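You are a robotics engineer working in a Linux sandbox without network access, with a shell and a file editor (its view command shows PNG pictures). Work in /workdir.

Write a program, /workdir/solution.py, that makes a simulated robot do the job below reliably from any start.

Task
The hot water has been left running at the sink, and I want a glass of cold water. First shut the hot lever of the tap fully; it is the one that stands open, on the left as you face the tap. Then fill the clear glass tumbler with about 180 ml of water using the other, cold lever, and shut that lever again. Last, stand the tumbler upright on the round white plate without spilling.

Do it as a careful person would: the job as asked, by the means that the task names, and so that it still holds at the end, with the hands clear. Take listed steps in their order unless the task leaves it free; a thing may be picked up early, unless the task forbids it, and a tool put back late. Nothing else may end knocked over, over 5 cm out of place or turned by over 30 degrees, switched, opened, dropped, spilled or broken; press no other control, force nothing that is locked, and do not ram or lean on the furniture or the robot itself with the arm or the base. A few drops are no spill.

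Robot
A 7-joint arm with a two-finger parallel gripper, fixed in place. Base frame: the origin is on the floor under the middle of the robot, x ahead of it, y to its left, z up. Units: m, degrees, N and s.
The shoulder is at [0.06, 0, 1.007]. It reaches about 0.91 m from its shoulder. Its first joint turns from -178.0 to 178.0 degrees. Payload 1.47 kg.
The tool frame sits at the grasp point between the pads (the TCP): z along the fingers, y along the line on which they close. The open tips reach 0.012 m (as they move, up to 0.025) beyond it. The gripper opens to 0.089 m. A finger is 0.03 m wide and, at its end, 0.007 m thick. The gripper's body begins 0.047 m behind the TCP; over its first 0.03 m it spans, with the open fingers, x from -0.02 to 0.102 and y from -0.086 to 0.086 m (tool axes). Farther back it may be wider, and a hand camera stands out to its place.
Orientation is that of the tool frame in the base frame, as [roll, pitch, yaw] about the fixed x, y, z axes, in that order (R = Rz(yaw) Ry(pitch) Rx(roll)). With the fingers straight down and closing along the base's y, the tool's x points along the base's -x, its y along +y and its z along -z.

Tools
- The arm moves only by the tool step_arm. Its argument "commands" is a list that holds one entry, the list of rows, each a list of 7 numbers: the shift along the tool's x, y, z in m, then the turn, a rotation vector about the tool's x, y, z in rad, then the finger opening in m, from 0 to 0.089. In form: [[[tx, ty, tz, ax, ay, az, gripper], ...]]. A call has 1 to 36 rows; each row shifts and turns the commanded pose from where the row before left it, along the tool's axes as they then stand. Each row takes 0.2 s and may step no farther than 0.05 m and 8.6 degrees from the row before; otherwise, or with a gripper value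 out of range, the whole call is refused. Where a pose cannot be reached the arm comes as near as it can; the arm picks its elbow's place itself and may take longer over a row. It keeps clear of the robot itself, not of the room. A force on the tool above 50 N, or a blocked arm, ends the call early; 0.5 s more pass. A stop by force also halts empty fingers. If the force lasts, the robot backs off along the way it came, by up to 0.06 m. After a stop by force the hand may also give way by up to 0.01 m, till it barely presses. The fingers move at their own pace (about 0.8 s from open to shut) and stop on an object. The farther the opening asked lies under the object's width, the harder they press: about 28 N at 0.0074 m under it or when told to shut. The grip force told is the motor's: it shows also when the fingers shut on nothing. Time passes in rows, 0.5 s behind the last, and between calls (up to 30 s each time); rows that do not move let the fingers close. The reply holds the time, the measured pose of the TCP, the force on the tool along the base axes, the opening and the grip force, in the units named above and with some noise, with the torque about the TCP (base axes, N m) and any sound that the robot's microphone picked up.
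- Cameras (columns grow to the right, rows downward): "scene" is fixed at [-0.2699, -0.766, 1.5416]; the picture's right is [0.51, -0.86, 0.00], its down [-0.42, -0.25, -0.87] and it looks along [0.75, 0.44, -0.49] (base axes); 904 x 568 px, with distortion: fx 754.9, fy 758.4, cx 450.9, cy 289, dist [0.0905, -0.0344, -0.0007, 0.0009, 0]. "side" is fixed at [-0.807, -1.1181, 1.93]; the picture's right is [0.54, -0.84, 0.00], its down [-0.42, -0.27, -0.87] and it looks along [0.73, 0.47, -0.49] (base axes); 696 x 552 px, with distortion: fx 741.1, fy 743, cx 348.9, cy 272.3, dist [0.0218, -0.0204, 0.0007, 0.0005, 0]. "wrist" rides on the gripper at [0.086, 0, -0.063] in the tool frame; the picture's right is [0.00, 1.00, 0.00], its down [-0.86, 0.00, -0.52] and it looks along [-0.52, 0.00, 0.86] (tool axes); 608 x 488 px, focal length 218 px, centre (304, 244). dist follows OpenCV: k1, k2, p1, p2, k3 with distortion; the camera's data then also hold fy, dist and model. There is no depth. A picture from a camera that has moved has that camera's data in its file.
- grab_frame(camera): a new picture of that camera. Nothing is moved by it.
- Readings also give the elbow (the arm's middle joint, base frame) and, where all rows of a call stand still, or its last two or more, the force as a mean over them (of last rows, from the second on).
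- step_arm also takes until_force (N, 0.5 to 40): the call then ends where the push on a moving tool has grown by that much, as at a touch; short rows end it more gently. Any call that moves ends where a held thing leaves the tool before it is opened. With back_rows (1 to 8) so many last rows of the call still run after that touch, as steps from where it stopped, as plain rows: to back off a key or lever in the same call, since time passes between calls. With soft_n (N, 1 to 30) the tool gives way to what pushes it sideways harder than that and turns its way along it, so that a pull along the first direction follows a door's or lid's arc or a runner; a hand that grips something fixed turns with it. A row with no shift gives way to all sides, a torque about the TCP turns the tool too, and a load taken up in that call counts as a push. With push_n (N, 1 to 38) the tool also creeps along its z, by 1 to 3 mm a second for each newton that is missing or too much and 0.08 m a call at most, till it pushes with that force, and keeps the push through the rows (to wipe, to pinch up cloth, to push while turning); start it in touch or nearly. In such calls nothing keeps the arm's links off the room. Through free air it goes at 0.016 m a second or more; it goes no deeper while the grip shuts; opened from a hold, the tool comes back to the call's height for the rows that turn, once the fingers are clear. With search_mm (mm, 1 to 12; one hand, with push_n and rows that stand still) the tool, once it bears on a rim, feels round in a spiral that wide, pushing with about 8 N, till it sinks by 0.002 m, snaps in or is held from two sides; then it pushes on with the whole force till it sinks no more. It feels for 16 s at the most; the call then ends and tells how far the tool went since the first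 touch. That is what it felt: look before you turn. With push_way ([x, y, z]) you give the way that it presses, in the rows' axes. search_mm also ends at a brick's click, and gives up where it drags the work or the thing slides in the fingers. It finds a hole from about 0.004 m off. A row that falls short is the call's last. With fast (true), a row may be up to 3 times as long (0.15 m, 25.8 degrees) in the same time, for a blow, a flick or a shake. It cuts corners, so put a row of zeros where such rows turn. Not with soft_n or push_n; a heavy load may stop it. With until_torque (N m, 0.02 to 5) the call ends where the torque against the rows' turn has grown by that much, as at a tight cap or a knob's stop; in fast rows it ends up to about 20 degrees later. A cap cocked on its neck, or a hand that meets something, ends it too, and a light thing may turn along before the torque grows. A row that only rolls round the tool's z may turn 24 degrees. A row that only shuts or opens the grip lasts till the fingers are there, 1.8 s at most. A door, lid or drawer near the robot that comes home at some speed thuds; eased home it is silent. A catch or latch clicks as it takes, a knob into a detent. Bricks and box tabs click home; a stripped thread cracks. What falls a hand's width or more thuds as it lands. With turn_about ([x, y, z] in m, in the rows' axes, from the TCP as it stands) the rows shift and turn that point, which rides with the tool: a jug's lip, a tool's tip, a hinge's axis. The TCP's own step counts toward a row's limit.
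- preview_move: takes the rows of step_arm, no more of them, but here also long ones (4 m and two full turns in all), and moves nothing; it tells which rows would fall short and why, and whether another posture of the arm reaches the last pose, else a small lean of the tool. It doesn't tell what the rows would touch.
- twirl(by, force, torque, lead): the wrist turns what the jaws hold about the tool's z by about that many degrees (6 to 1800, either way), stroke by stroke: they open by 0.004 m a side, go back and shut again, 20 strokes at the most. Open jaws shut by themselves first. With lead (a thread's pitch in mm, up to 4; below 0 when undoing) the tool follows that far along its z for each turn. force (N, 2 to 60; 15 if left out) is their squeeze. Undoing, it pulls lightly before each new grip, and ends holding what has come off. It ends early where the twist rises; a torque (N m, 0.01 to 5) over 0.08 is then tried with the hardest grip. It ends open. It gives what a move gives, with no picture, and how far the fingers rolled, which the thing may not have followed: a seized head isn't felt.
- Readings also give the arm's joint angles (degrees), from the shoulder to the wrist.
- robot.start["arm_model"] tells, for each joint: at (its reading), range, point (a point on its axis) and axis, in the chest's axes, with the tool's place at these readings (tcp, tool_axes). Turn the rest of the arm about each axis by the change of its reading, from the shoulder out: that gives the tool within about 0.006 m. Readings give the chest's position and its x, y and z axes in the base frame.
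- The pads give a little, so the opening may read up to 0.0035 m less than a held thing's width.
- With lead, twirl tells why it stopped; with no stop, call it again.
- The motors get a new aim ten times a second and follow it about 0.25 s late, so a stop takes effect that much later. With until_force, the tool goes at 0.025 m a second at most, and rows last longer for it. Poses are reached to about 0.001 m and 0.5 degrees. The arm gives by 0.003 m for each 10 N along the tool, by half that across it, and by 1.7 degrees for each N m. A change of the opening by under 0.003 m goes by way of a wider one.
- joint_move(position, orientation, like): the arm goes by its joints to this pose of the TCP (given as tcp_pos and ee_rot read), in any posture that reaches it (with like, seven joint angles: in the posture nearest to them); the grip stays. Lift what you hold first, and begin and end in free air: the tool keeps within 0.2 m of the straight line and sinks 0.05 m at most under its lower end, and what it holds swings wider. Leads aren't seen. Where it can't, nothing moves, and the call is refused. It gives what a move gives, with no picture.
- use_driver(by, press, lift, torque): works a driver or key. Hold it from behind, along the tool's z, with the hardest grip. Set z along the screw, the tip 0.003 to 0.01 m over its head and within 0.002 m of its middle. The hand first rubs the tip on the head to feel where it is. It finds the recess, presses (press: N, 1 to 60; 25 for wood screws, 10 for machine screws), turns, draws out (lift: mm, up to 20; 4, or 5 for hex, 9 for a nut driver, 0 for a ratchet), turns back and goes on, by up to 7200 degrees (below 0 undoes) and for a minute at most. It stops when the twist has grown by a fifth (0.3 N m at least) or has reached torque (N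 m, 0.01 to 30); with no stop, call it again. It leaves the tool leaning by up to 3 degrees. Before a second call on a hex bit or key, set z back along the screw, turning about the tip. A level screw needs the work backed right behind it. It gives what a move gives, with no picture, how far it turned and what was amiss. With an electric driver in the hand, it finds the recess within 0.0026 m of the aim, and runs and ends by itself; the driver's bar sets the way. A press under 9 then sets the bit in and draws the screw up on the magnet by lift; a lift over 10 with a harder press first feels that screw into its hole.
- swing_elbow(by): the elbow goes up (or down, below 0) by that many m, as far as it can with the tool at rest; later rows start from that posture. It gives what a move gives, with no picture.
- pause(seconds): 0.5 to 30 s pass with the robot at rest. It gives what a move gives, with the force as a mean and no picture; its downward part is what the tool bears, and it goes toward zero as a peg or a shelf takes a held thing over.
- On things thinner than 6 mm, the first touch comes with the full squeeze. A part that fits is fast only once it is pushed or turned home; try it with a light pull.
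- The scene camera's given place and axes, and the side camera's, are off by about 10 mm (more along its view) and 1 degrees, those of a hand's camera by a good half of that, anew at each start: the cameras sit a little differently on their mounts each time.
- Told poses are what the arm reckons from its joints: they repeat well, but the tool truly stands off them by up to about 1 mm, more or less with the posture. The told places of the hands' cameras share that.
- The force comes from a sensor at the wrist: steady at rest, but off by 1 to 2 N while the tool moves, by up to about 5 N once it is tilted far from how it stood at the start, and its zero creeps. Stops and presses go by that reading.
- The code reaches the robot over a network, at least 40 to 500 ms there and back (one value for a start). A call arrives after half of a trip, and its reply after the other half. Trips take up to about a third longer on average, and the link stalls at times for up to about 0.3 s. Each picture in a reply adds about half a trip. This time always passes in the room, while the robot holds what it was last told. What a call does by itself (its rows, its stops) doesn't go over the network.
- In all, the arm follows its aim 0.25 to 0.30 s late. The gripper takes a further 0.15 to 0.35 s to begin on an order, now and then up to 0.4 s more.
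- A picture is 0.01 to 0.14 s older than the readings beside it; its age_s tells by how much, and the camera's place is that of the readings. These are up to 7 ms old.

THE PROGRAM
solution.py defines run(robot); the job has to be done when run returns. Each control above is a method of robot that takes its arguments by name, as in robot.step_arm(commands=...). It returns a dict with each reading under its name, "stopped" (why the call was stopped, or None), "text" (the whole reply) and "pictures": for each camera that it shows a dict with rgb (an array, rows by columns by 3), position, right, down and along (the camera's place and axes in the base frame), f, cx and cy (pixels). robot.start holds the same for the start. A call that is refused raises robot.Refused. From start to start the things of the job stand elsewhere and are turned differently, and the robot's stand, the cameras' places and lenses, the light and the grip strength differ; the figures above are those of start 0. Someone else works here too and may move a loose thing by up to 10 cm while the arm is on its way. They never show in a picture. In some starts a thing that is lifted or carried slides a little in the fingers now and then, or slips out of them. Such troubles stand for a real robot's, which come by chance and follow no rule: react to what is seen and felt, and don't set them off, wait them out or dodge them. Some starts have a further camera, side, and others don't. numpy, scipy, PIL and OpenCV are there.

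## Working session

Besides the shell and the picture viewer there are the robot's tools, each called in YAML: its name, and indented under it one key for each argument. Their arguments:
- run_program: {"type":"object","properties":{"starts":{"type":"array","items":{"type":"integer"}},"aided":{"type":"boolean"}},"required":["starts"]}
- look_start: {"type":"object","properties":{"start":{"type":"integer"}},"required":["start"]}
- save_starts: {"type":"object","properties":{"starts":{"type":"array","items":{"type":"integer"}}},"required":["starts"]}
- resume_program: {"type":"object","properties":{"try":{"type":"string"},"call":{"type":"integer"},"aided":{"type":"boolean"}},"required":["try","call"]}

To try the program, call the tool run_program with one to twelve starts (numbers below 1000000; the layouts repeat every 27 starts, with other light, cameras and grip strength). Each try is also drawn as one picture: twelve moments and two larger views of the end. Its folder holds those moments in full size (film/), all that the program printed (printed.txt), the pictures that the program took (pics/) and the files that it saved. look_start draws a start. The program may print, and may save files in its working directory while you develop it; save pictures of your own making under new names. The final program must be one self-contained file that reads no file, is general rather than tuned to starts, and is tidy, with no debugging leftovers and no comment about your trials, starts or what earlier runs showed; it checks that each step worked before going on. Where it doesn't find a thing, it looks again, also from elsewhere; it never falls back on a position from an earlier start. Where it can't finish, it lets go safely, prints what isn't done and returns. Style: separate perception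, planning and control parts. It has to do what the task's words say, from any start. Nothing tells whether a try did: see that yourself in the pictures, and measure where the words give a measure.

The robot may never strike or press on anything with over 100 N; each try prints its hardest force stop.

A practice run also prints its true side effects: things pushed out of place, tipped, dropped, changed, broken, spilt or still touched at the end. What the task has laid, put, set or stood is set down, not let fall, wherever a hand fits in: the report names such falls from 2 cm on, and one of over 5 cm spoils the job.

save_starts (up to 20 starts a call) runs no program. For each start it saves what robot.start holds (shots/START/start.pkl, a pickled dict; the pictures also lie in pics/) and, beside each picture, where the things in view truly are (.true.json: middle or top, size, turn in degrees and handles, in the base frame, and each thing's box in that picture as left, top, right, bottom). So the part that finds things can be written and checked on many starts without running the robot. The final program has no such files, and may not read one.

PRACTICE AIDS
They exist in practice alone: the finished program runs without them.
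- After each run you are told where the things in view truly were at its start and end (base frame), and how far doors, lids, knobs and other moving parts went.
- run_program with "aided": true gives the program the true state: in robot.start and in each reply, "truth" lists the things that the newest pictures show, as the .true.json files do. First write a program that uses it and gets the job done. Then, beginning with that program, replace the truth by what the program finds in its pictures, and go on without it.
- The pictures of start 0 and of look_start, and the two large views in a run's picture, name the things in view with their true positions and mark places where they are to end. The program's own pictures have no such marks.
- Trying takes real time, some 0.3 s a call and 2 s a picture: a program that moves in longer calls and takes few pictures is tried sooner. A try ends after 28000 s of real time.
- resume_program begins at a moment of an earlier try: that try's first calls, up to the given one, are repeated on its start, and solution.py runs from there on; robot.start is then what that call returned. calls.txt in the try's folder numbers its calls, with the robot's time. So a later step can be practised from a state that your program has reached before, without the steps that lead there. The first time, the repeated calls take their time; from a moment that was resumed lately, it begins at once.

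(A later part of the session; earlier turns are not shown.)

```bash
cd /workdir && cat src/0_common.py src/2_planning.py
```

```text
"""Shut the hot lever, draw 180 ml of cold water into the tumbler and stand it on the plate.

With one hand the tumbler is dipped under a gentle stream, left on the counter while the
cold lever is shut, and then carried to the plate.

Poses are 4 x 4 matrices in the base frame. The tap's frame has its origin on the floor
under the riser, x towards the wall and y to the left as one faces the tap.
"""
from dataclasses import dataclass, field

import cv2
import numpy as np
from scipy.ndimage import gaussian_filter1d, map_coordinates
from scipy.optimize import least_squares
from scipy.spatial.transform import Rotation

UP = np.array([0.0, 0.0, 1.0])


class Trouble(Exception):
    """A step could not be done."""


# ======================================================================================
# Geometry, and the shapes of the things
# ======================================================================================

WORKTOP = 0.914                                   # height of the counter
DECK = 0.916                                      # height of the sink's rim
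SINK_RIM = (-0.458, 0.049, -0.492, 0.328)         # x from, x to, y from, y to (tap's frame)
BASINS = ((-0.420, -0.052, -0.066, 0.288), (-0.420, -0.052, -0.452, -0.091))
COUNTER_FRONT, COUNTER_CORNER, WALL = -0.480, 0.585, 0.100

HOT, COLD = 1, -1                                 # the side of the tap that a lever is on
LEVER_AXIS_HEIGHT = 0.966
LEVER_HANDLE, LEVER_LENGTH = 0.066, 0.086
ROD_RADII = (0.0045, 0.0065)                      # at a lever's root and at its tip
SPOUT_REACH, SPOUT_RADIUS, OUTLET_HEIGHT = 0.191, 0.011, 1.086

GLASS_RADIUS, GLASS_HEIGHT = 0.0385, 0.092
RIM_RADIUS, RIM_HEIGHT = 0.0391, 0.0913           # the glass's dark lip
FLOOR_RADIUS, FLOOR_HEIGHT = 0.0332, 0.0125       # its floor inside
MOUTH_RADIUS = 0.0380                             # inside, at the top
PLATE_RADIUS, PLATE_RIM_HEIGHT, PLATE_WELL_HEIGHT = 0.100, 0.020, 0.006


def unit(v):
    return v / np.maximum(np.linalg.norm(v, axis=-1, keepdims=True), 1e-12)


def pose_of(position=(0, 0, 0), rotation=np.eye(3)):
    pose = np.eye(4)
    pose[:3, :3], pose[:3, 3] = rotation, position
    return pose


def turn(vector):
    return Rotation.from_rotvec(vector).as_matrix()


def yawed(x, y, yaw, z=0.0):
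    return pose_of((x, y, z), turn(yaw * UP))


def apply(pose, points):
    return np.asarray(points, float) @ pose[:3, :3].T + pose[:3, 3]


def shifted(pose, by):
    return pose_of(pose[:3, 3] + by, pose[:3, :3])


def backed(pose, distance):
    """The pose drawn back along the fingers."""
    return shifted(pose, -distance * pose[:3, 2])


def level_ahead(pose):
    return unit(pose[:3, 2] * [1, 1, 0])


def gap(a, b):
    """The shift (m) and the turn (degrees) between two poses."""
    angle = Rotation.from_matrix(a[:3, :3].T @ b[:3, :3]).magnitude()
    return np.linalg.norm(b[:3, 3] - a[:3, 3]), np.degrees(angle)


def blend(a, b, shares):
    """Poses on the straight way from a to b."""
    shares = np.asarray(shares, float)[:, None]
    vector = Rotation.from_matrix(a[:3, :3].T @ b[:3, :3]).as_rotvec()
    poses = np.tile(np.eye(4), (len(shares), 1, 1))
    poses[:, :3, :3] = a[:3, :3] @ turn(shares * vector)
    poses[:, :3, 3] = a[:3, 3] + shares * (b[:3, 3] - a[:3, 3])
    return poses


def lever_point(side, angle, radius):
    """Points on a lever's rod in the tap's frame; angle is 0 degrees when it is shut."""
    angle, radius = np.broadcast_arrays(np.radians(angle), radius)
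    splay = 0.072 + 0.12 * (radius - LEVER_HANDLE)
    return np.stack([-radius * np.sin(angle), side * splay,
                     LEVER_AXIS_HEIGHT + radius * np.cos(angle)], -1)


def spout_line(swivel):
    """The middle line of the gooseneck in the tap's frame, from the riser to the outlet."""
    bend, arc = SPOUT_REACH / 2, np.linspace(0, np.pi, 37)
    out = np.r_[np.zeros(9), bend * (1 - np.cos(arc)), np.full(2, SPOUT_REACH)]
    height = np.r_[np.linspace(1.012, 1.094, 9), 1.102 + bend * np.sin(arc), 1.094, OUTLET_HEIGHT]
    swivel = np.radians(swivel)
    return np.stack([-out * np.cos(swivel), -out * np.sin(swivel), height], -1)


@dataclass
class Room:
    """What has been found so far; None for what has not. Glass and plate are given by feet."""
    tap: np.ndarray
    swivel: float = 0.0
    levers: dict = field(default_factory=lambda: {HOT: None, COLD: None})
    glass: np.ndarray = None
    home: np.ndarray = None           # where the glass stood at first
    plate: np.ndarray = None

    def local(self, points):
        return apply(np.linalg.inv(self.tap), points)

    def outlet(self):
        return apply(self.tap, spout_line(self.swivel)[-1])

    def from_plate(self, points):
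        """The level distance from the plate's edge, below 0 over the plate."""
        if self.plate is None:
            return np.full(np.shape(points)[:-1], np.inf)
        return np.linalg.norm((points - self.plate)[..., :2], axis=-1) - PLATE_RADIUS

    def ground(self, points):
        """The places under points where a glass would stand: on the counter or in the plate."""
        places = np.array(points, float)
        places[..., 2] = WORKTOP + PLATE_WELL_HEIGHT * (self.from_plate(places) < 0)
        return places

# ======================================================================================
# Planning
# ======================================================================================

GRASP_HEIGHT = 0.069        # of the TCP over the glass's foot
GRASP_PITCH = 20.0          # degrees that the fingers point under the level on the glass
GRASP_SHORT = 0.003         # the TCP stays this far short of the glass's axis
CARRY_LIFT = 0.012          # of the glass's foot over what lies under it
WANTED_CLEARANCE = 0.04
FREE_HEIGHT = 1.16          # of the TCP, from where on the hand passes well over the glass
JUMP_COST = 0.4             # what a change of posture has to gain over a straight move

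# Places for the hand: the TCP in the tap's frame, its heading and its pitch. The gates lie
# well before the tap, on either side; the hand goes to the tap and leaves it through them.
GATES = {HOT: ((-0.41, 0.20, 1.24), 5, 50), COLD: ((-0.40, -0.18, 1.24), 0, 50)}
BESIDE_TAP = {HOT: ((-0.26, 0.26, 1.14), -22, 28), COLD: ((-0.25, -0.23, 1.13), 15, 28)}
OVER_COUNTER = (-0.41, 0.34, 1.18), 35, 40

# Balls round the hand: x, y, z in the tool frame and radius.
HAND_BALLS = np.array([
    [0, 0, -0.075, 0.035], [0, 0.045, -0.07, 0.028], [0, -0.045, -0.07, 0.028],
    [0, 0, -0.12, 0.05], [0, 0, -0.17, 0.045], [0, 0, -0.22, 0.045], [0, 0, -0.26, 0.045],
    [0.094, 0, -0.077, 0.027], [-0.04, 0, -0.097, 0.028]])


class Kinematics:
    """The arm's forward and inverse kinematics, for many postures at once."""

    def __init__(self, start):
        model = start["arm_model"]
        chest = np.array(start["chest position"])
        self.at, self.limits = np.array(model["at"]), np.array(model["range"])
        self.points = np.array(model["point"]) + chest
        self.axes = unit(np.array(model["axis"]))
        axes = Rotation.from_matrix(np.array(model["tool_axes"]).T).as_matrix()
        self.tool = pose_of(np.array(model["tcp"]) + chest, axes)
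        self.shoulder = self.points[1]

    def forward(self, joints):
        """The tool's poses, and each joint's point and axis."""
        chain = np.tile(np.eye(4), (len(joints), 1, 1))
        link = chain.copy()
        points, axes = [], []
        for point, axis, angle in zip(self.points, self.axes, np.radians(joints - self.at).T):
            points.append(chain[:, :3, :3] @ point + chain[:, :3, 3])
            axes.append(chain[:, :3, :3] @ axis)
            link[:, :3, :3] = turn(angle[:, None] * axis)
            link[:, :3, 3] = point - link[:, :3, :3] @ point
            chain = chain @ link
        return chain @ self.tool, np.stack(points, 1), np.stack(axes, 1)

    def inverse(self, targets, joints, rounds):
        """Least joint motion towards the targets, as the arm does it; also the misses."""
        lever = 0.3
        for _ in range(rounds):
            tools, points, axes = self.forward(joints)
            twist = targets[:, :3, :3] @ tools[:, :3, :3].transpose(0, 2, 1)
            error = np.hstack([targets[:, :3, 3] - tools[:, :3, 3],
                               lever * Rotation.from_matrix(twist).as_rotvec()])
            columns = np.concatenate([np.cross(axes, tools[:, None, :3, 3] - points),
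                                      lever * axes], 2)
            square = columns.transpose(0, 2, 1) @ columns + 1e-4 * np.eye(6)
            step = np.degrees(columns @ np.linalg.solve(square, error[..., None]))[..., 0]
            step *= 20 / np.maximum(np.abs(step).max(1, keepdims=True), 20)
            joints = np.clip(joints + step, *self.limits.T)
        return joints, np.linalg.norm(error, axis=1)

    def balls(self, joints):
        """Centres and radii of balls that cover the forearm and the hand."""
        tools, points, axes = self.forward(joints)
        elbow, wrist = points[:, 3], points[:, 5]
        bend = wrist - 0.25 * axes[:, 4]
        arm = [elbow, bend, wrist - 0.17 * axes[:, 4], wrist - 0.085 * axes[:, 4], wrist,
               wrist + 0.05 * axes[:, 5], wrist - 0.05 * axes[:, 5]]
        hand = np.einsum("nij,kj->nki", tools[:, :3, :3], HAND_BALLS[:, :3]) + tools[:, None, :3, 3]
        radii = np.r_[0.075, 0.06, 0.055, 0.05, 0.045, 0.042, 0.042, HAND_BALLS[:, 3]]
        return np.concatenate([np.stack(arm, 1), hand], 1), radii

    def seeds(self, target):
        """Postures to start the search from: several elbows, each with several wrists."""
        x, y = target[:2, 3] - self.shoulder[:2]
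        bearing = np.degrees(np.arctan2(y, x))
        return np.array([[bearing + swing, lean, -swing, 115, roll, pitch, -roll]
                         for swing, lean in ((-70, 25), (-35, 15), (0, 15), (35, 15), (70, 25),
                                             (0, -35))
                         for roll, pitch in ((0, -30), (0, 30), (80, 30), (-80, 30))], float)


def distance_to_room(room, points, mind_glass):
    """How far points are from the counter, the wall, the cupboards, the tap and the glass."""
    local = room.local(points)
    x, y, z = np.moveaxis(local, -1, 0)

    def outside(*overshoots):
        return np.linalg.norm(np.maximum(np.stack(overshoots), 0), axis=0)

    spout = spout_line(room.swivel)
    outlet = spout[-1]
    distances = [
        outside(z - DECK, np.minimum(COUNTER_FRONT - x, COUNTER_CORNER - y)),
        WALL - x,
        outside(1.38 - z, WALL - 0.33 - x),                     # the wall cupboards
        outside(0.73 - y, x + 0.2, -0.4 - x, z - 1.25),         # what stands in the far corner
        np.linalg.norm(local[..., None, :] - spout, axis=-1).min(-1) - SPOUT_RADIUS,
        outside(np.hypot(x - outlet[0], y - outlet[1]), z - outlet[2])]      # the stream
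    if mind_glass and room.glass is not None:
        offset = points - room.glass
        distances.append(outside(np.linalg.norm(offset[..., :2], axis=-1) - GLASS_RADIUS,
                                 offset[..., 2] - GLASS_HEIGHT))
    return np.min(distances, axis=0)


@dataclass
class Route:
    """Tool poses to go through. With a posture, the arm jumps to the first by its joints."""
    choice: object
    poses: list
    cost: float
    posture: np.ndarray = None


def best_first(routes):
    return sorted((route for route in routes if np.isfinite(route.cost)), key=lambda r: r.cost)


class Planner:
    """Plays moves through on the arm's model and picks those with the most room.

    Options map each choice to a list of poses. Routes come best first.
    """

    def __init__(self, kinematics, room):
        self.kinematics, self.room = kinematics, room

    def straight_routes(self, joints, options, mind_glass):
        """The workable routes that go on from the arm's posture as it is."""
        postures = np.tile(joints, (len(options), 1))
        here = self.kinematics.forward(postures[:1])[0][0]
        costs = self._path_cost([[here, *poses] for poses in options.values()],
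                                np.arange(len(options)), postures, mind_glass)
        return best_first(Route(*option, cost) for option, cost in zip(options.items(), costs))

    def jump_routes(self, joints, options, mind_glass):
        """The workable routes that begin in whichever posture suits them."""
        paths, entries = list(options.values()), list(options.items())
        seeds = [np.vstack([joints, self.kinematics.seeds(path[0])]) for path in paths]
        owner = np.repeat(np.arange(len(paths)), len(seeds[0]))
        firsts = np.array([path[0] for path in paths])[owner]
        postures, miss = self.kinematics.inverse(firsts, np.vstack(seeds), 30)
        costs = np.where(miss < 0.001, self._jump_cost(joints, postures), np.inf)
        owner, postures, costs = (values[np.isfinite(costs)] for values in (owner, postures, costs))
        if not len(owner):
            return []
        costs = costs + self._path_cost(paths, owner, postures, mind_glass)
        return best_first(Route(*entries[index], cost, posture)
                          for index, cost, posture in zip(owner, costs, postures))

    def _jump_cost(self, joints, postures):
        shares = np.linspace(0, 1, 17)[:, None, None]
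        track = joints + shares * (postures - joints)
        places = np.array([self.kinematics.forward(step)[0][:, :3, 3] for step in track])
        line = places[0] + shares * (places[-1] - places[0])
        strays = np.linalg.norm(places - line, axis=-1).max(0) > 0.17
        sinks = places[..., 2].min(0) < np.minimum(places[0, :, 2], places[-1, :, 2]) - 0.04
        grazes = distance_to_room(self.room, places[1:], True).min(0) < 0.09
        cost = self._track_cost(track[1:], True) + np.abs(postures - joints).max(1) / 300
        return np.where(strays | sinks | grazes, np.inf, cost + JUMP_COST)

    def _path_cost(self, paths, owner, postures, mind_glass):
        track, worst = [postures], np.zeros(len(owner))
        for leg in range(1, len(paths[0])):
            spans = np.array([gap(path[leg - 1], path[leg]) for path in paths])
            count = int(np.ceil((spans / [0.025, 5.0]).max())) or 1
            shares = np.arange(1, count + 1) / count
            steps = np.array([blend(path[leg - 1], path[leg], shares) for path in paths])
            for targets in steps[owner].transpose(1, 0, 2, 3):
                joints, miss = self.kinematics.inverse(targets, track[-1], 4)
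                track.append(joints)
                worst = np.maximum(worst, miss)
        track = np.array(track)
        jerks = np.abs(np.diff(track, axis=0, prepend=track[:1])).max((0, 2))
        travel = np.abs(np.diff(track, axis=0)).max(2).sum(0)
        cost = self._track_cost(track, mind_glass) + (jerks / 20) ** 2 + travel / 400
        return np.where(worst > 0.002, np.inf, cost)

    def _track_cost(self, track, mind_glass):
        """The cost of coming near the room, the robot's own column or the joints' ends,
        and of swinging the elbow out."""
        kinematics = self.kinematics
        least = np.inf
        for joints in track:
            centres, radii = kinematics.balls(joints)
            offset = centres - kinematics.shoulder
            offset[..., 2] = np.maximum(offset[..., 2], 0)
            column = np.linalg.norm(offset, axis=-1) - 0.10
            free = np.minimum(distance_to_room(self.room, centres, mind_glass), column)
            least = np.minimum(least, free - radii)
        low, high = kinematics.limits.T
        margin = np.minimum(track - low, high - track).min(0)
        cost = 3 * (np.maximum(1 - least / WANTED_CLEARANCE, 0) ** 2).sum(1)
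        cost += (np.maximum(1 - margin / 20, 0) ** 2).sum(1)
        cost += 0.5 * (np.abs(track[..., 2]).max(0) / 90) ** 4
        return np.where(least.min(1) < 0.003, np.inf, cost)


def aimed(room, position, heading, pitch):
    """A tool pose with the camera on top; heading 0 faces the wall, pitch points down."""
    heading, pitch = np.radians([heading, pitch])
    ahead = np.array([np.cos(heading), np.sin(heading), 0.0])
    z = np.cos(pitch) * ahead - np.sin(pitch) * UP
    x = np.sin(pitch) * ahead + np.cos(pitch) * UP
    return pose_of(position, room.tap[:3, :3] @ np.stack([x, np.cross(z, x), z], 1))


def bearing(room, origin, target):
    """The heading from one point to another."""
    x, y, _ = room.local(target) - room.local(origin)
    return np.degrees(np.arctan2(y, x))


def place_pose(room, place, ahead=0.0, swing=0.0):
    (x, y, z), heading, pitch = place
    return aimed(room, apply(room.tap, (x + ahead, y, z)), heading + swing, pitch)


def free_pose(room, tool):
    """A pose near the tool's, and well clear of everything: a gate, or straight over it."""
    x, y, z = room.local(tool[:3, 3])
    if x > -0.33 and abs(y) < 0.3 and z < FREE_HEIGHT:
        return place_pose(room, GATES[HOT if y > 0 else COLD])
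    return shifted(tool, max(FREE_HEIGHT - z, 0) * UP)


def lookout_options(room, place):
    """The way to a place to look from, and back out."""
    poses = {(ahead, swing): place_pose(room, place, ahead, swing)
             for ahead in (-0.02, 0.0, 0.02) for swing in (-8, 0, 8)}
    return {key: [free_pose(room, pose), pose, free_pose(room, pose)] for key, pose in poses.items()}


def lever_pose(room, side, angle, heading, pitch):
    """The tool on a lever's handle, with the pads lying flat against the rod."""
    handle = apply(room.tap, lever_point(side, angle, LEVER_HANDLE))
    rod = unit(handle - apply(room.tap, lever_point(side, angle, 0.0)))
    _, y, z = aimed(room, handle, -side * heading, pitch)[:3, :3].T
    y = unit(y - (y @ rod) * rod)
    z = unit(z - (z @ y) * y)
    return pose_of(handle, np.stack([np.cross(y, z), y, z], 1))


def lever_stroke(room, side, start, end, style, count):
    """Poses along a lever's arc. The hand tilts with the lever as far as it well can,
    so that the rod does not creep in the pads."""
    heading, upright_pitch = style
    tilt = min(1.0, 22.0 / max(start, end, 1.0))
    return [lever_pose(room, side, angle, heading, upright_pitch - tilt * max(angle, 0))
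            for angle in np.linspace(start, end, count)]


def lever_standoffs(room, side, pose):
    """The way in to a lever: through the gate, wide of the spout, then close up."""
    wide = shifted(backed(pose, 0.13), side * 0.045 * room.tap[:3, 1] + 0.02 * UP)
    return place_pose(room, GATES[side]), wide, backed(pose, 0.052)


def lever_options(room, side, start, end):
    options = {}
    for style in [(heading, pitch) for heading in (10, 20, 30) for pitch in (34, 42, 50)]:
        stroke = lever_stroke(room, side, start, end, style, 5)
        options[style] = [*lever_standoffs(room, side, stroke[0]), *stroke,
                          *lever_standoffs(room, side, stroke[-1])[::-1]]
    return options


def glass_pose(room, foot, heading):
    """The tool as it holds a glass whose foot is at that point."""
    pose = aimed(room, foot + GRASP_HEIGHT * UP, heading, GRASP_PITCH)
    return shifted(pose, -GRASP_SHORT * level_ahead(pose))


def held_foot(tool):
    """Where the foot of a well held glass is."""
    return tool[:3, 3] + GRASP_SHORT * level_ahead(tool) - GRASP_HEIGHT * UP


def glass_standoffs(pose):
    """A far and a near pose before a glass; from the far one the fingers pass over it."""
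    near = shifted(pose, -0.062 * level_ahead(pose))
    return shifted(near, -0.02 * level_ahead(pose) + 0.075 * UP), near


def lifted(pose):
    return shifted(pose, CARRY_LIFT * UP)


def can_stand(room, feet):
    """Whether a glass stands firmly at these places, and leaves the plate alone."""
    x, y, _ = np.moveaxis(room.local(feet), -1, 0)
    beside_basins = (y > BASINS[0][3] + GLASS_RADIUS) | (y < BASINS[1][2] - GLASS_RADIUS)
    return (beside_basins & (x > COUNTER_FRONT + GLASS_RADIUS) & (x < WALL - 0.1)
            & (room.from_plate(feet) > GLASS_RADIUS + 0.02))


def parking_spot(room):
    """Where the glass stood at first, or the nearest place to that which is well free."""
    feet = counter_grid(room, 0.01, room.home)
    around = 0.04 * circle(1.0, 0.0, 8).points
    feet = feet[can_stand(room, feet[:, None] + around).all(1)]
    if not len(feet):
        raise Trouble("there is no room for the glass on the counter")
    return feet[np.argmin(np.linalg.norm(feet - room.home, axis=1))]


def stream_options(room, shoulder):
    """The glass just short of the stream, then under it with the camera clear of the spout."""
    foot = room.ground(room.outlet())
    options = {}
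    for swing in (-15, 0, 15, 30):
        pose = lifted(glass_pose(room, foot, bearing(room, shoulder, foot) + swing))
        options[swing] = [shifted(pose, -short * level_ahead(pose)) for short in (0.066, 0.014)]
    return options


def stand_options(room, shoulder, foot):
    """The glass over a point and on it, then the hand's way out."""
    options = {}
    for swing in (-30, -15, 0, 15, 30, 45, 60):
        pose = glass_pose(room, foot, bearing(room, shoulder, foot) + swing)
        options[swing] = [lifted(pose), pose, *glass_standoffs(pose)[::-1]]
    return options


def parking_options(room, shoulder):
    return stand_options(room, shoulder, parking_spot(room))


def plate_options(room, shoulder):
    return stand_options(room, shoulder, room.ground(room.plate))


def pick_options(room, shoulder, onward):
    """Ways to take the glass, each followed by each of the onward ways."""
    options = {}
    for swing in (-45, -30, -15, 0, 15, 30, 45, 60):
        heading = bearing(room, shoulder, room.glass) + swing
        pose = glass_pose(room, room.glass, heading)
        far, near = glass_standoffs(pose)
        high = shifted(far, (FREE_HEIGHT - far[2, 3]) * UP)
        for choice, way in onward.items():
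            options[heading, choice] = [high, far, near, pose, lifted(pose), *way]
    return options


def carry_poses(room, tool, goal, higher):
    """The straight way with the glass: low, so that it cannot fall far, but over the plate's rim.

    higher allows for a glass that hangs low in the fingers.
    """
    count = int(np.ceil(max(np.linalg.norm((goal - tool)[:2, 3]) / 0.008, gap(tool, goal)[1] / 3)))
    poses = blend(tool, goal, np.linspace(0, 1, count + 1))
    rim = np.interp(room.from_plate(poses[:, :3, 3]) - GLASS_RADIUS, (0.01, 0.035),
                    (PLATE_RIM_HEIGHT, 0))
    poses[:, 2, 3] = WORKTOP + rim + CARRY_LIFT + GRASP_HEIGHT + higher
    return poses
```

```bash
cd /workdir && cat src/3_arm.py
```

```text
# ======================================================================================
# Control: the arm
# ======================================================================================

ROW_TIME, MOST_ROWS = 0.2, 36
OPEN, ROUND_LEVER, ON_GLASS, SHUT = 0.089, 0.04, 0.06, 0.0      # the fingers' openings


def glide(start, targets, speed):
    """Poses, one for each row, that ease from each target to the next."""
    poses = []
    for target in targets:
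        shift, angle = gap(start, target)
        if shift > 0.0003 or angle > 0.1:
            count = int(np.ceil(1.5 * max(shift / speed, angle / (200 * speed)) / ROW_TIME))
            shares = np.arange(1, count + 1) / count
            poses.extend(blend(start, target, shares ** 2 * (3 - 2 * shares)))
            start = target
    return poses


class Arm:
    """Moves the tool, keeping track of the commanded pose that each row builds on."""

    def __init__(self, robot):
        self.robot, self.reading = robot, robot.start
        self.command = self.measured()
        self.opening = OPEN

    def measured(self):
        rotation = Rotation.from_euler("xyz", self.reading["ee_rot"], degrees=True)
        return pose_of(self.reading["tcp_pos"], rotation.as_matrix())

    def joints(self):
        return np.array(self.reading["joint angles"], float)

    def width(self):
        return self.reading["gripper_width"]

    def follow(self, poses, **guards):
        """One row for each pose. Tells whether the arm went through without a stop."""
        for first in range(0, len(poses), MOST_ROWS):
            rows, last = [], self.command
            for pose in poses[first:first + MOST_ROWS]:
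                step, last = np.linalg.inv(last) @ pose, pose
                twist = Rotation.from_matrix(step[:3, :3]).as_rotvec()
                rows.append([*step[:3, 3].tolist(), *twist.tolist(), self.opening])
            self.reading = self.robot.step_arm(commands=[rows], **guards)
            if self.reading["stopped"]:
                self.command = self.measured()
                return False
            self.command = last
        return True

    def move(self, *targets, speed=0.2, **guards):
        return self.follow(glide(self.command, targets, speed), **guards)

    def go(self, *targets, speed=0.2):
        """A move through free air."""
        if not self.move(*targets, speed=speed):
            raise Trouble(f"the arm was stopped on its way ({self.reading['stopped']})")

    def jump(self, pose, posture):
        """A move by the joints. Tells whether the robot took it on."""
        orientation = Rotation.from_matrix(pose[:3, :3]).as_euler("xyz", degrees=True)
        try:
            self.reading = self.robot.joint_move(position=pose[:3, 3].tolist(),
                                                 orientation=orientation.tolist(),
                                                 like=posture.tolist())
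        except self.robot.Refused:
            return False
        if self.reading["stopped"]:
            self.command = self.measured()
            raise Trouble(f"the arm was stopped on its way ({self.reading['stopped']})")
        self.command = pose
        return True

    def grip(self, opening, **guards):
        self.opening = opening
        self.follow([self.command] * 2, **guards)

    def rest(self):
        """Lets the tool settle, and takes up any offset that a stop or a yield has left."""
        self.reading = self.robot.pause(seconds=0.5)
        shift, angle = gap(self.command, self.measured())
        if shift > 0.0015 or angle > 0.6:
            self.command = self.measured()
```

```bash
cd /workdir && cat src/4_job.py
```

```text
# ======================================================================================
# Control: the job
# ======================================================================================

WANTED_ML, CLOSE_ENOUGH_ML = 180.0, 6.0
GENTLE_STREAM = 22.0        # degrees of the cold lever
PAST_SHUT = -12.0           # a shutting stroke aims here and ends at the lever's stop
SHUT_WITHIN = 4.5           # degrees
FIRST_DIP = 3.0             # seconds in the stream, to learn how fast the water comes
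DIP_TRANSIT = 0.8           # seconds of water that the way into the stream and out of it gives
ROWS_TO_A_LEG = 12          # the glass is looked at after so many rows of a carry
SLID, MOST_SAG = 0.005, 0.030                   # of the glass, down between the fingers
LEVEL_WITHIN, CENTRED_WITHIN = 0.0045, 0.025    # of the glass's foot in the plate


class Job:
    """The steps of the job. Each checks its result, and raises Trouble if it cannot get it."""

    def __init__(self, robot):
        self.robot, self.arm = robot, Arm(robot)
        self.kinematics = Kinematics(robot.start)
        self.views = [View(picture, self.arm.measured(), self.arm.width()) if camera == "wrist"
                      else View(picture) for camera, picture in robot.start["pictures"].items()]
        self.mount = np.eye(4)
        self.room = self.planner = None
        self.holding = self.running = False
        self.sag = self.volume = self.seconds_in_stream = 0.0

    # ---------------------------------------------------------------- getting about

    def reach(self, options, mind_glass):
        """Goes to the first pose of the option that suits best. Gives its route, or None.

        A jump can end in another posture than was asked; then the routes are weighed anew.
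        """
        arm, planner = self.arm, self.planner
        for jumps_left in (2, 1, 0):
            routes = planner.straight_routes(arm.joints(), options, mind_glass)[:1]
            if jumps_left:
                routes += planner.jump_routes(arm.joints(), options, mind_glass)[:8]
            for route in best_first(routes):
                if route.posture is None:
                    arm.go(route.poses[0])
                    return route
                if arm.jump(route.poses[0], route.posture):
                    if np.abs(arm.joints() - route.posture).max() < 6:
                        return route
                    break
            else:
                return None
        return None

    def get_clear(self):
        self.arm.go(free_pose(self.room, self.arm.command))

    def travel(self, options, mind_glass=True):
        """Like reach, but it gets clear first, and makes a detour where there is no direct way."""
        self.get_clear()
        for detour in (None, GATES[HOT], OVER_COUNTER, GATES[COLD]):
            if detour is None or self.reach(lookout_options(self.room, detour), True):
                route = self.reach(options, mind_glass)
                if route:
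                    return route
        raise Trouble("the arm finds no way there")

    def look(self):
        self.arm.rest()
        picture = self.robot.grab_frame(camera="wrist")["pictures"]["wrist"]
        view = View(picture, self.arm.measured(), self.arm.width())
        view.remount(self.mount)
        return view

    def look_from(self, place):
        self.arm.go(self.travel(lookout_options(self.room, place)).poses[1])
        return self.look()

    # ---------------------------------------------------------------- finding things

    def search_sink(self, views):
        """The tap's frame, roughly. While it is in doubt the hand turns to look elsewhere."""
        roll = -np.sign(self.arm.joints()[-1]) * np.radians(55)
        axis = self.kinematics.tool[:3, :3].T @ self.kinematics.axes[-1]
        for _ in range(4):
            tap, lead = find_sink(views)
            if lead > 1.12:
                return tap
            self.arm.go(self.arm.command @ pose_of(rotation=turn(roll * axis)))
            views.append(self.look())
        raise Trouble("the sink is nowhere to be seen")

    def calibrate(self, views, reaches):
        """Fits the tap's frame and the camera's mount. Tells whether the fit is good."""
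        views = [view for view in views if view.tool is not None]
        tap, mount, support = fit_sink(views, self.room.tap, self.mount, reaches)
        if support > 0.5:
            self.room.tap, self.mount = tap, mount
        return support > 0.5

    def search(self, find, name):
        """Looks for a loose thing from one place after another."""
        for place in (GATES[HOT], OVER_COUNTER, BESIDE_TAP[HOT], GATES[COLD]):
            found = find(self.look_from(place), self.room)
            if found is not None:
                return found
        raise Trouble(f"{name} is nowhere to be seen standing on the counter")

    def read_lever(self, side):
        for place in (BESIDE_TAP[-side], GATES[-side]):
            angle = find_lever(self.look_from(place), self.room, side)
            if angle is not None:
                return angle
        raise Trouble("the lever cannot be made out")

    def watch_plate(self, view):
        found = find_plate(view, self.room, self.room.plate)
        if found is not None:
            self.room.plate = found

    # ---------------------------------------------------------------- the levers

    def turn_lever(self, side, end):
        """Takes a lever by its handle, turns it to that angle or to its stop, and lets go."""
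        arm, room = self.arm, self.room
        start = room.levers[side]
        route = self.travel(lever_options(room, side, start, end))
        _, wide, near, on_handle = route.poses[:4]
        arm.opening = ROUND_LEVER
        arm.go(wide, near)
        room.levers[side] = None
        if arm.move(on_handle, until_force=6):
            arm.grip(SHUT, soft_n=3)
            arm.command = arm.measured()
            if ROD_RADII[0] < arm.width() < 3 * ROD_RADII[1]:
                along_axis = room.tap[:3, 1]
                aside = (arm.command - on_handle)[:3, 3] @ along_axis * along_axis
                rows = int(abs(end - start) / 4) + 1
                stroke = lever_stroke(room, side, start, end, route.choice, rows + 1)
                arm.follow([shifted(pose, aside) for pose in stroke[1:]], until_force=20)
                if end < 0:
                    self.press_home()
            arm.grip(ROUND_LEVER)
        arm.rest()
        arm.go(*lever_standoffs(room, side, arm.command)[::-1])

    def press_home(self):
        """Pushes the held lever at its stop, until it gives no farther."""
        arm, onward = self.arm, self.room.tap[:3, 0]
        for _ in range(3):
            before = arm.measured()
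            arm.move(shifted(arm.command, 0.008 * onward), speed=0.01, until_force=16)
            if (arm.measured() - before)[:3, 3] @ onward < 0.0005:
                return

    def set_lever(self, side, end, will_do):
        """Turns a lever until a picture shows it at an angle that will do."""
        levers = self.room.levers
        for turns_left in (3, 2, 1, 0):
            if levers[side] is None:
                levers[side] = self.read_lever(side)
            if will_do(levers[side]):
                return
            if turns_left:
                self.turn_lever(side, end)
        raise Trouble(f"the lever stays at {levers[side]:.0f} degrees")

    def shut_lever(self, side):
        self.set_lever(side, PAST_SHUT, lambda angle: angle < SHUT_WITHIN)

    # ---------------------------------------------------------------- the glass

    def close_in(self, heading):
        """Brings the open fingers round the glass, looking as they come.

        Tells whether that worked; it does not if the glass has been moved meanwhile.
        """
        arm, room = self.arm, self.room
        arm.opening = OPEN
        for stage, leeway in enumerate((0.02, 0.008)):
            arm.go(glass_standoffs(glass_pose(room, room.glass, heading))[stage])
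            expected, room.glass = room.glass, find_glass(self.look(), room, room.glass)
            if room.glass is None or np.linalg.norm(room.glass - expected) > leeway:
                return False
        if not arm.move(glass_pose(room, room.glass, heading), until_force=4):
            return False
        glass = find_held_glass(self.look())
        return glass is not None and np.linalg.norm(glass[:3, 3] - room.glass) < 0.008

    def grips_glass(self):
        return self.arm.width() > ON_GLASS + 0.008

    def take_glass(self, onward):
        """Grips the glass from the side and lifts it. Gives the choice among the onward ways."""
        arm, room = self.arm, self.room
        for _ in range(5):
            if room.glass is None:
                room.glass = self.search(find_glass, "the glass")
            options = pick_options(room, self.kinematics.shoulder, onward)
            heading, choice = self.travel(options, mind_glass=False).choice
            if self.close_in(heading):
                arm.grip(ON_GLASS)
                if self.grips_glass():
                    self.holding = True
                    arm.move(lifted(arm.command), speed=0.04)
                    return choice
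            self.withdraw()
        raise Trouble("the glass cannot be gripped")

    def withdraw(self):
        """Opens the fingers and takes them straight up, clear of wherever the glass may be."""
        arm = self.arm
        self.holding = False
        if arm.opening != OPEN:
            arm.grip(OPEN)
        rise = WORKTOP + GLASS_HEIGHT + 0.055 - arm.command[2, 3]
        arm.go(shifted(arm.command, max(rise, 0) * UP), speed=0.08)

    def check_hold(self):
        """Feels and looks how the glass hangs. Gives the view, and the glass's pose if it shows."""
        view = self.look()
        if not self.grips_glass():
            self.room.glass = None
            self.withdraw()
            return view, None
        glass = find_held_glass(view)
        self.sag = MOST_SAG if glass is None else held_foot(view.tool)[2] - glass[2, 3]
        return view, glass

    def slack(self):
        """How much higher the hand has to be for a glass that has slid."""
        return self.sag if self.sag > SLID else 0.0

    def bring(self, ways):
        """Carries the glass to the first pose of one of the ways, and gives that way.

        It takes the glass first, and anew whenever it has slid or slipped.
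        """
        arm, room, shoulder = self.arm, self.room, self.kinematics.shoulder
        choice, bumps = None, 0
        for _ in range(40):
            if not self.holding:
                choice, bumps = self.take_glass(ways(room, shoulder)), 0
            elif choice is None:
                routes = self.planner.straight_routes(arm.joints(), ways(room, shoulder), False)
                choice = routes[0].choice if routes else 0
            view, _ = self.check_hold()
            if not self.holding:
                continue
            self.watch_plate(view)
            if self.slack() and can_stand(room, held_foot(arm.command)):
                self.lower(room.ground(held_foot(arm.command)))
                self.let_go()
                continue
            if bumps > 4:
                raise Trouble("something is in the way of the glass")
            way = ways(room, shoulder)[choice]
            higher = self.slack() + min(bumps, 2) * CARRY_LIFT
            poses = carry_poses(room, arm.command, way[0], higher)
            if gap(arm.command, poses[0])[0] > 0.002:
                arm.move(poses[0], speed=0.04)
            if gap(poses[0], poses[-1])[0] < 0.005:
                return way
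            bumps += not arm.follow(poses[1:ROWS_TO_A_LEG + 1], until_force=2.5)
        raise Trouble("the glass does not get there")

    def lower(self, foot):
        """Lowers the glass onto that point by feel. Gives how much too early it touched."""
        arm = self.arm
        down = shifted(arm.command, foot - held_foot(arm.command))
        if arm.move(shifted(down, -0.01 * UP), speed=0.012, until_force=3):
            raise Trouble("there is nothing under the glass to stand it on")
        return (arm.measured() - down)[2, 3] - self.sag

    def let_go(self):
        """Releases the standing glass and takes the hand back and up."""
        arm = self.arm
        self.room.glass = self.room.ground(held_foot(arm.command))
        arm.grip(OPEN)
        self.holding = False
        arm.rest()
        far, near = glass_standoffs(arm.command)
        arm.go(near, speed=0.06)
        arm.go(far)

    def see_it_stand(self):
        view = self.look()
        self.watch_plate(view)
        self.room.glass = find_glass(view, self.room, self.room.glass)
        if self.room.glass is None:
            self.room.glass = self.search(find_glass, "the glass")

    def dip(self, ready, under, seconds):
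        """Holds the glass in the stream for about that long."""
        arm = self.arm
        ready, under = (shifted(pose, self.slack() * UP) for pose in (ready, under))
        rows = int(np.clip(round((seconds - DIP_TRANSIT) / ROW_TIME), 0, MOST_ROWS - 11))
        self.seconds_in_stream += DIP_TRANSIT + rows * ROW_TIME
        way_in, way_out = glide(arm.command, [under], 0.1), glide(under, [ready], 0.1)
        if not arm.follow(way_in + [under] * rows + way_out):
            arm.go(ready)

    def filled(self):
        return self.volume > WANTED_ML - CLOSE_ENOUGH_ML

    def fill(self):
        """Dips the glass in the stream, reading the level each time, till it holds enough.

        Where the level does not show, it is reckoned from the flow so far.
        """
        way = self.bring(stream_options)
        for _ in range(10):
            if self.filled():
                return
            if not self.volume and self.seconds_in_stream > 2.5 * FIRST_DIP:
                raise Trouble("no water shows in the glass")
            flow = self.volume / max(self.seconds_in_stream, DIP_TRANSIT)
            missing = WANTED_ML - self.volume
            portion = missing if missing < 60 else missing - 30
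            self.dip(*way, portion / flow if flow else FIRST_DIP)
            view, glass = self.check_hold()
            if not self.holding:
                self.volume = self.seconds_in_stream = 0.0
                raise Trouble("the glass has slipped out of the fingers")
            level = None if glass is None else water_volume(view, glass)
            self.volume = level or flow * self.seconds_in_stream
        raise Trouble(f"the glass holds only {self.volume:.0f} ml")

    # ---------------------------------------------------------------- the steps

    def survey(self):
        """Finds the sink, the spout, the levers, the plate and the glass."""
        views = self.views
        self.room = room = Room(self.search_sink(views))
        self.planner = Planner(self.kinematics, room)
        for place in (GATES[HOT], OVER_COUNTER, GATES[COLD]):
            views.append(self.look_from(place))
            room.tap = find_sink(views)[0]
            if self.calibrate(views, (12, 8, 5, 3)):
                break
        else:
            raise Trouble("the sink does not look as expected")
        for place in (BESIDE_TAP[HOT], GATES[COLD], BESIDE_TAP[COLD]):
            views.append(self.look_from(place))
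        swivel = find_swivel(views[-4:], room) if self.calibrate(views, (5, 3, 2)) else None
        if swivel is None:
            raise Trouble("the tap does not look as expected")
        overview, left, _, right = views[-4:]
        room.swivel = swivel
        room.levers = {HOT: find_lever(right, room, HOT), COLD: find_lever(left, room, COLD)}
        room.plate = find_plate(overview, room)
        room.glass = room.home = find_glass(overview, room)

    def shut_hot(self):
        self.shut_lever(HOT)

    def draw_water(self):
        room = self.room
        if room.plate is None:
            room.plate = self.search(find_plate, "the plate")
        if room.home is None:
            room.glass = room.home = self.search(find_glass, "the glass")
        if not self.filled():
            self.running = True
            self.set_lever(COLD, GENTLE_STREAM, lambda angle: abs(angle - GENTLE_STREAM) < 7)
            self.fill()
        self.turn_off()
        print(f"The glass holds about {self.volume:.0f} ml.")

    def turn_off(self):
        """Frees the hand, and shuts the cold lever if it has been opened."""
        if self.holding:
            self.lower(held_foot(self.bring(parking_options)[1]))
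            self.let_go()
            self.see_it_stand()
        if self.running:
            self.shut_lever(COLD)
            self.running = False

    def serve(self):
        room = self.room
        for _ in range(4):
            if abs(self.lower(held_foot(self.bring(plate_options)[1]))) > LEVEL_WITHIN:
                self.bring(parking_options)         # back to where the plate can be seen anew
                continue
            self.let_go()
            self.see_it_stand()
            if room.from_plate(room.glass) + PLATE_RADIUS < CENTRED_WITHIN:
                self.get_clear()
                return
        raise Trouble("the glass does not come to stand in the middle of the plate")

    def make_safe(self):
        """Puts the glass down, turns the water off and takes the hand away, as far as it can."""
        self.attempt(self.turn_off)
        if self.holding:
            print("The glass is still in the hand.")
        elif self.room:
            self.attempt(self.get_clear)
        if self.running:
            print("The cold water may still be running.")

    def attempt(self, step):
        """Runs a step, and once more if it fails. Tells whether it worked."""
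        for _ in range(2):
            try:
                step()
                return True
            except (Trouble, self.robot.Refused) as trouble:
                print(f"Trouble: {trouble}.")
        return False


def run(robot):
    job = Job(robot)
    steps = [("find the things", job.survey),
             ("shut the hot lever", job.shut_hot),
             ("draw the cold water", job.draw_water),
             ("stand the glass on the plate", job.serve)]
    for number, (_, step) in enumerate(steps):
        if not job.attempt(step):
            job.make_safe()
            print("Not done:", "; ".join(name for name, _ in steps[number:]))
            return
    print("Done.")
```

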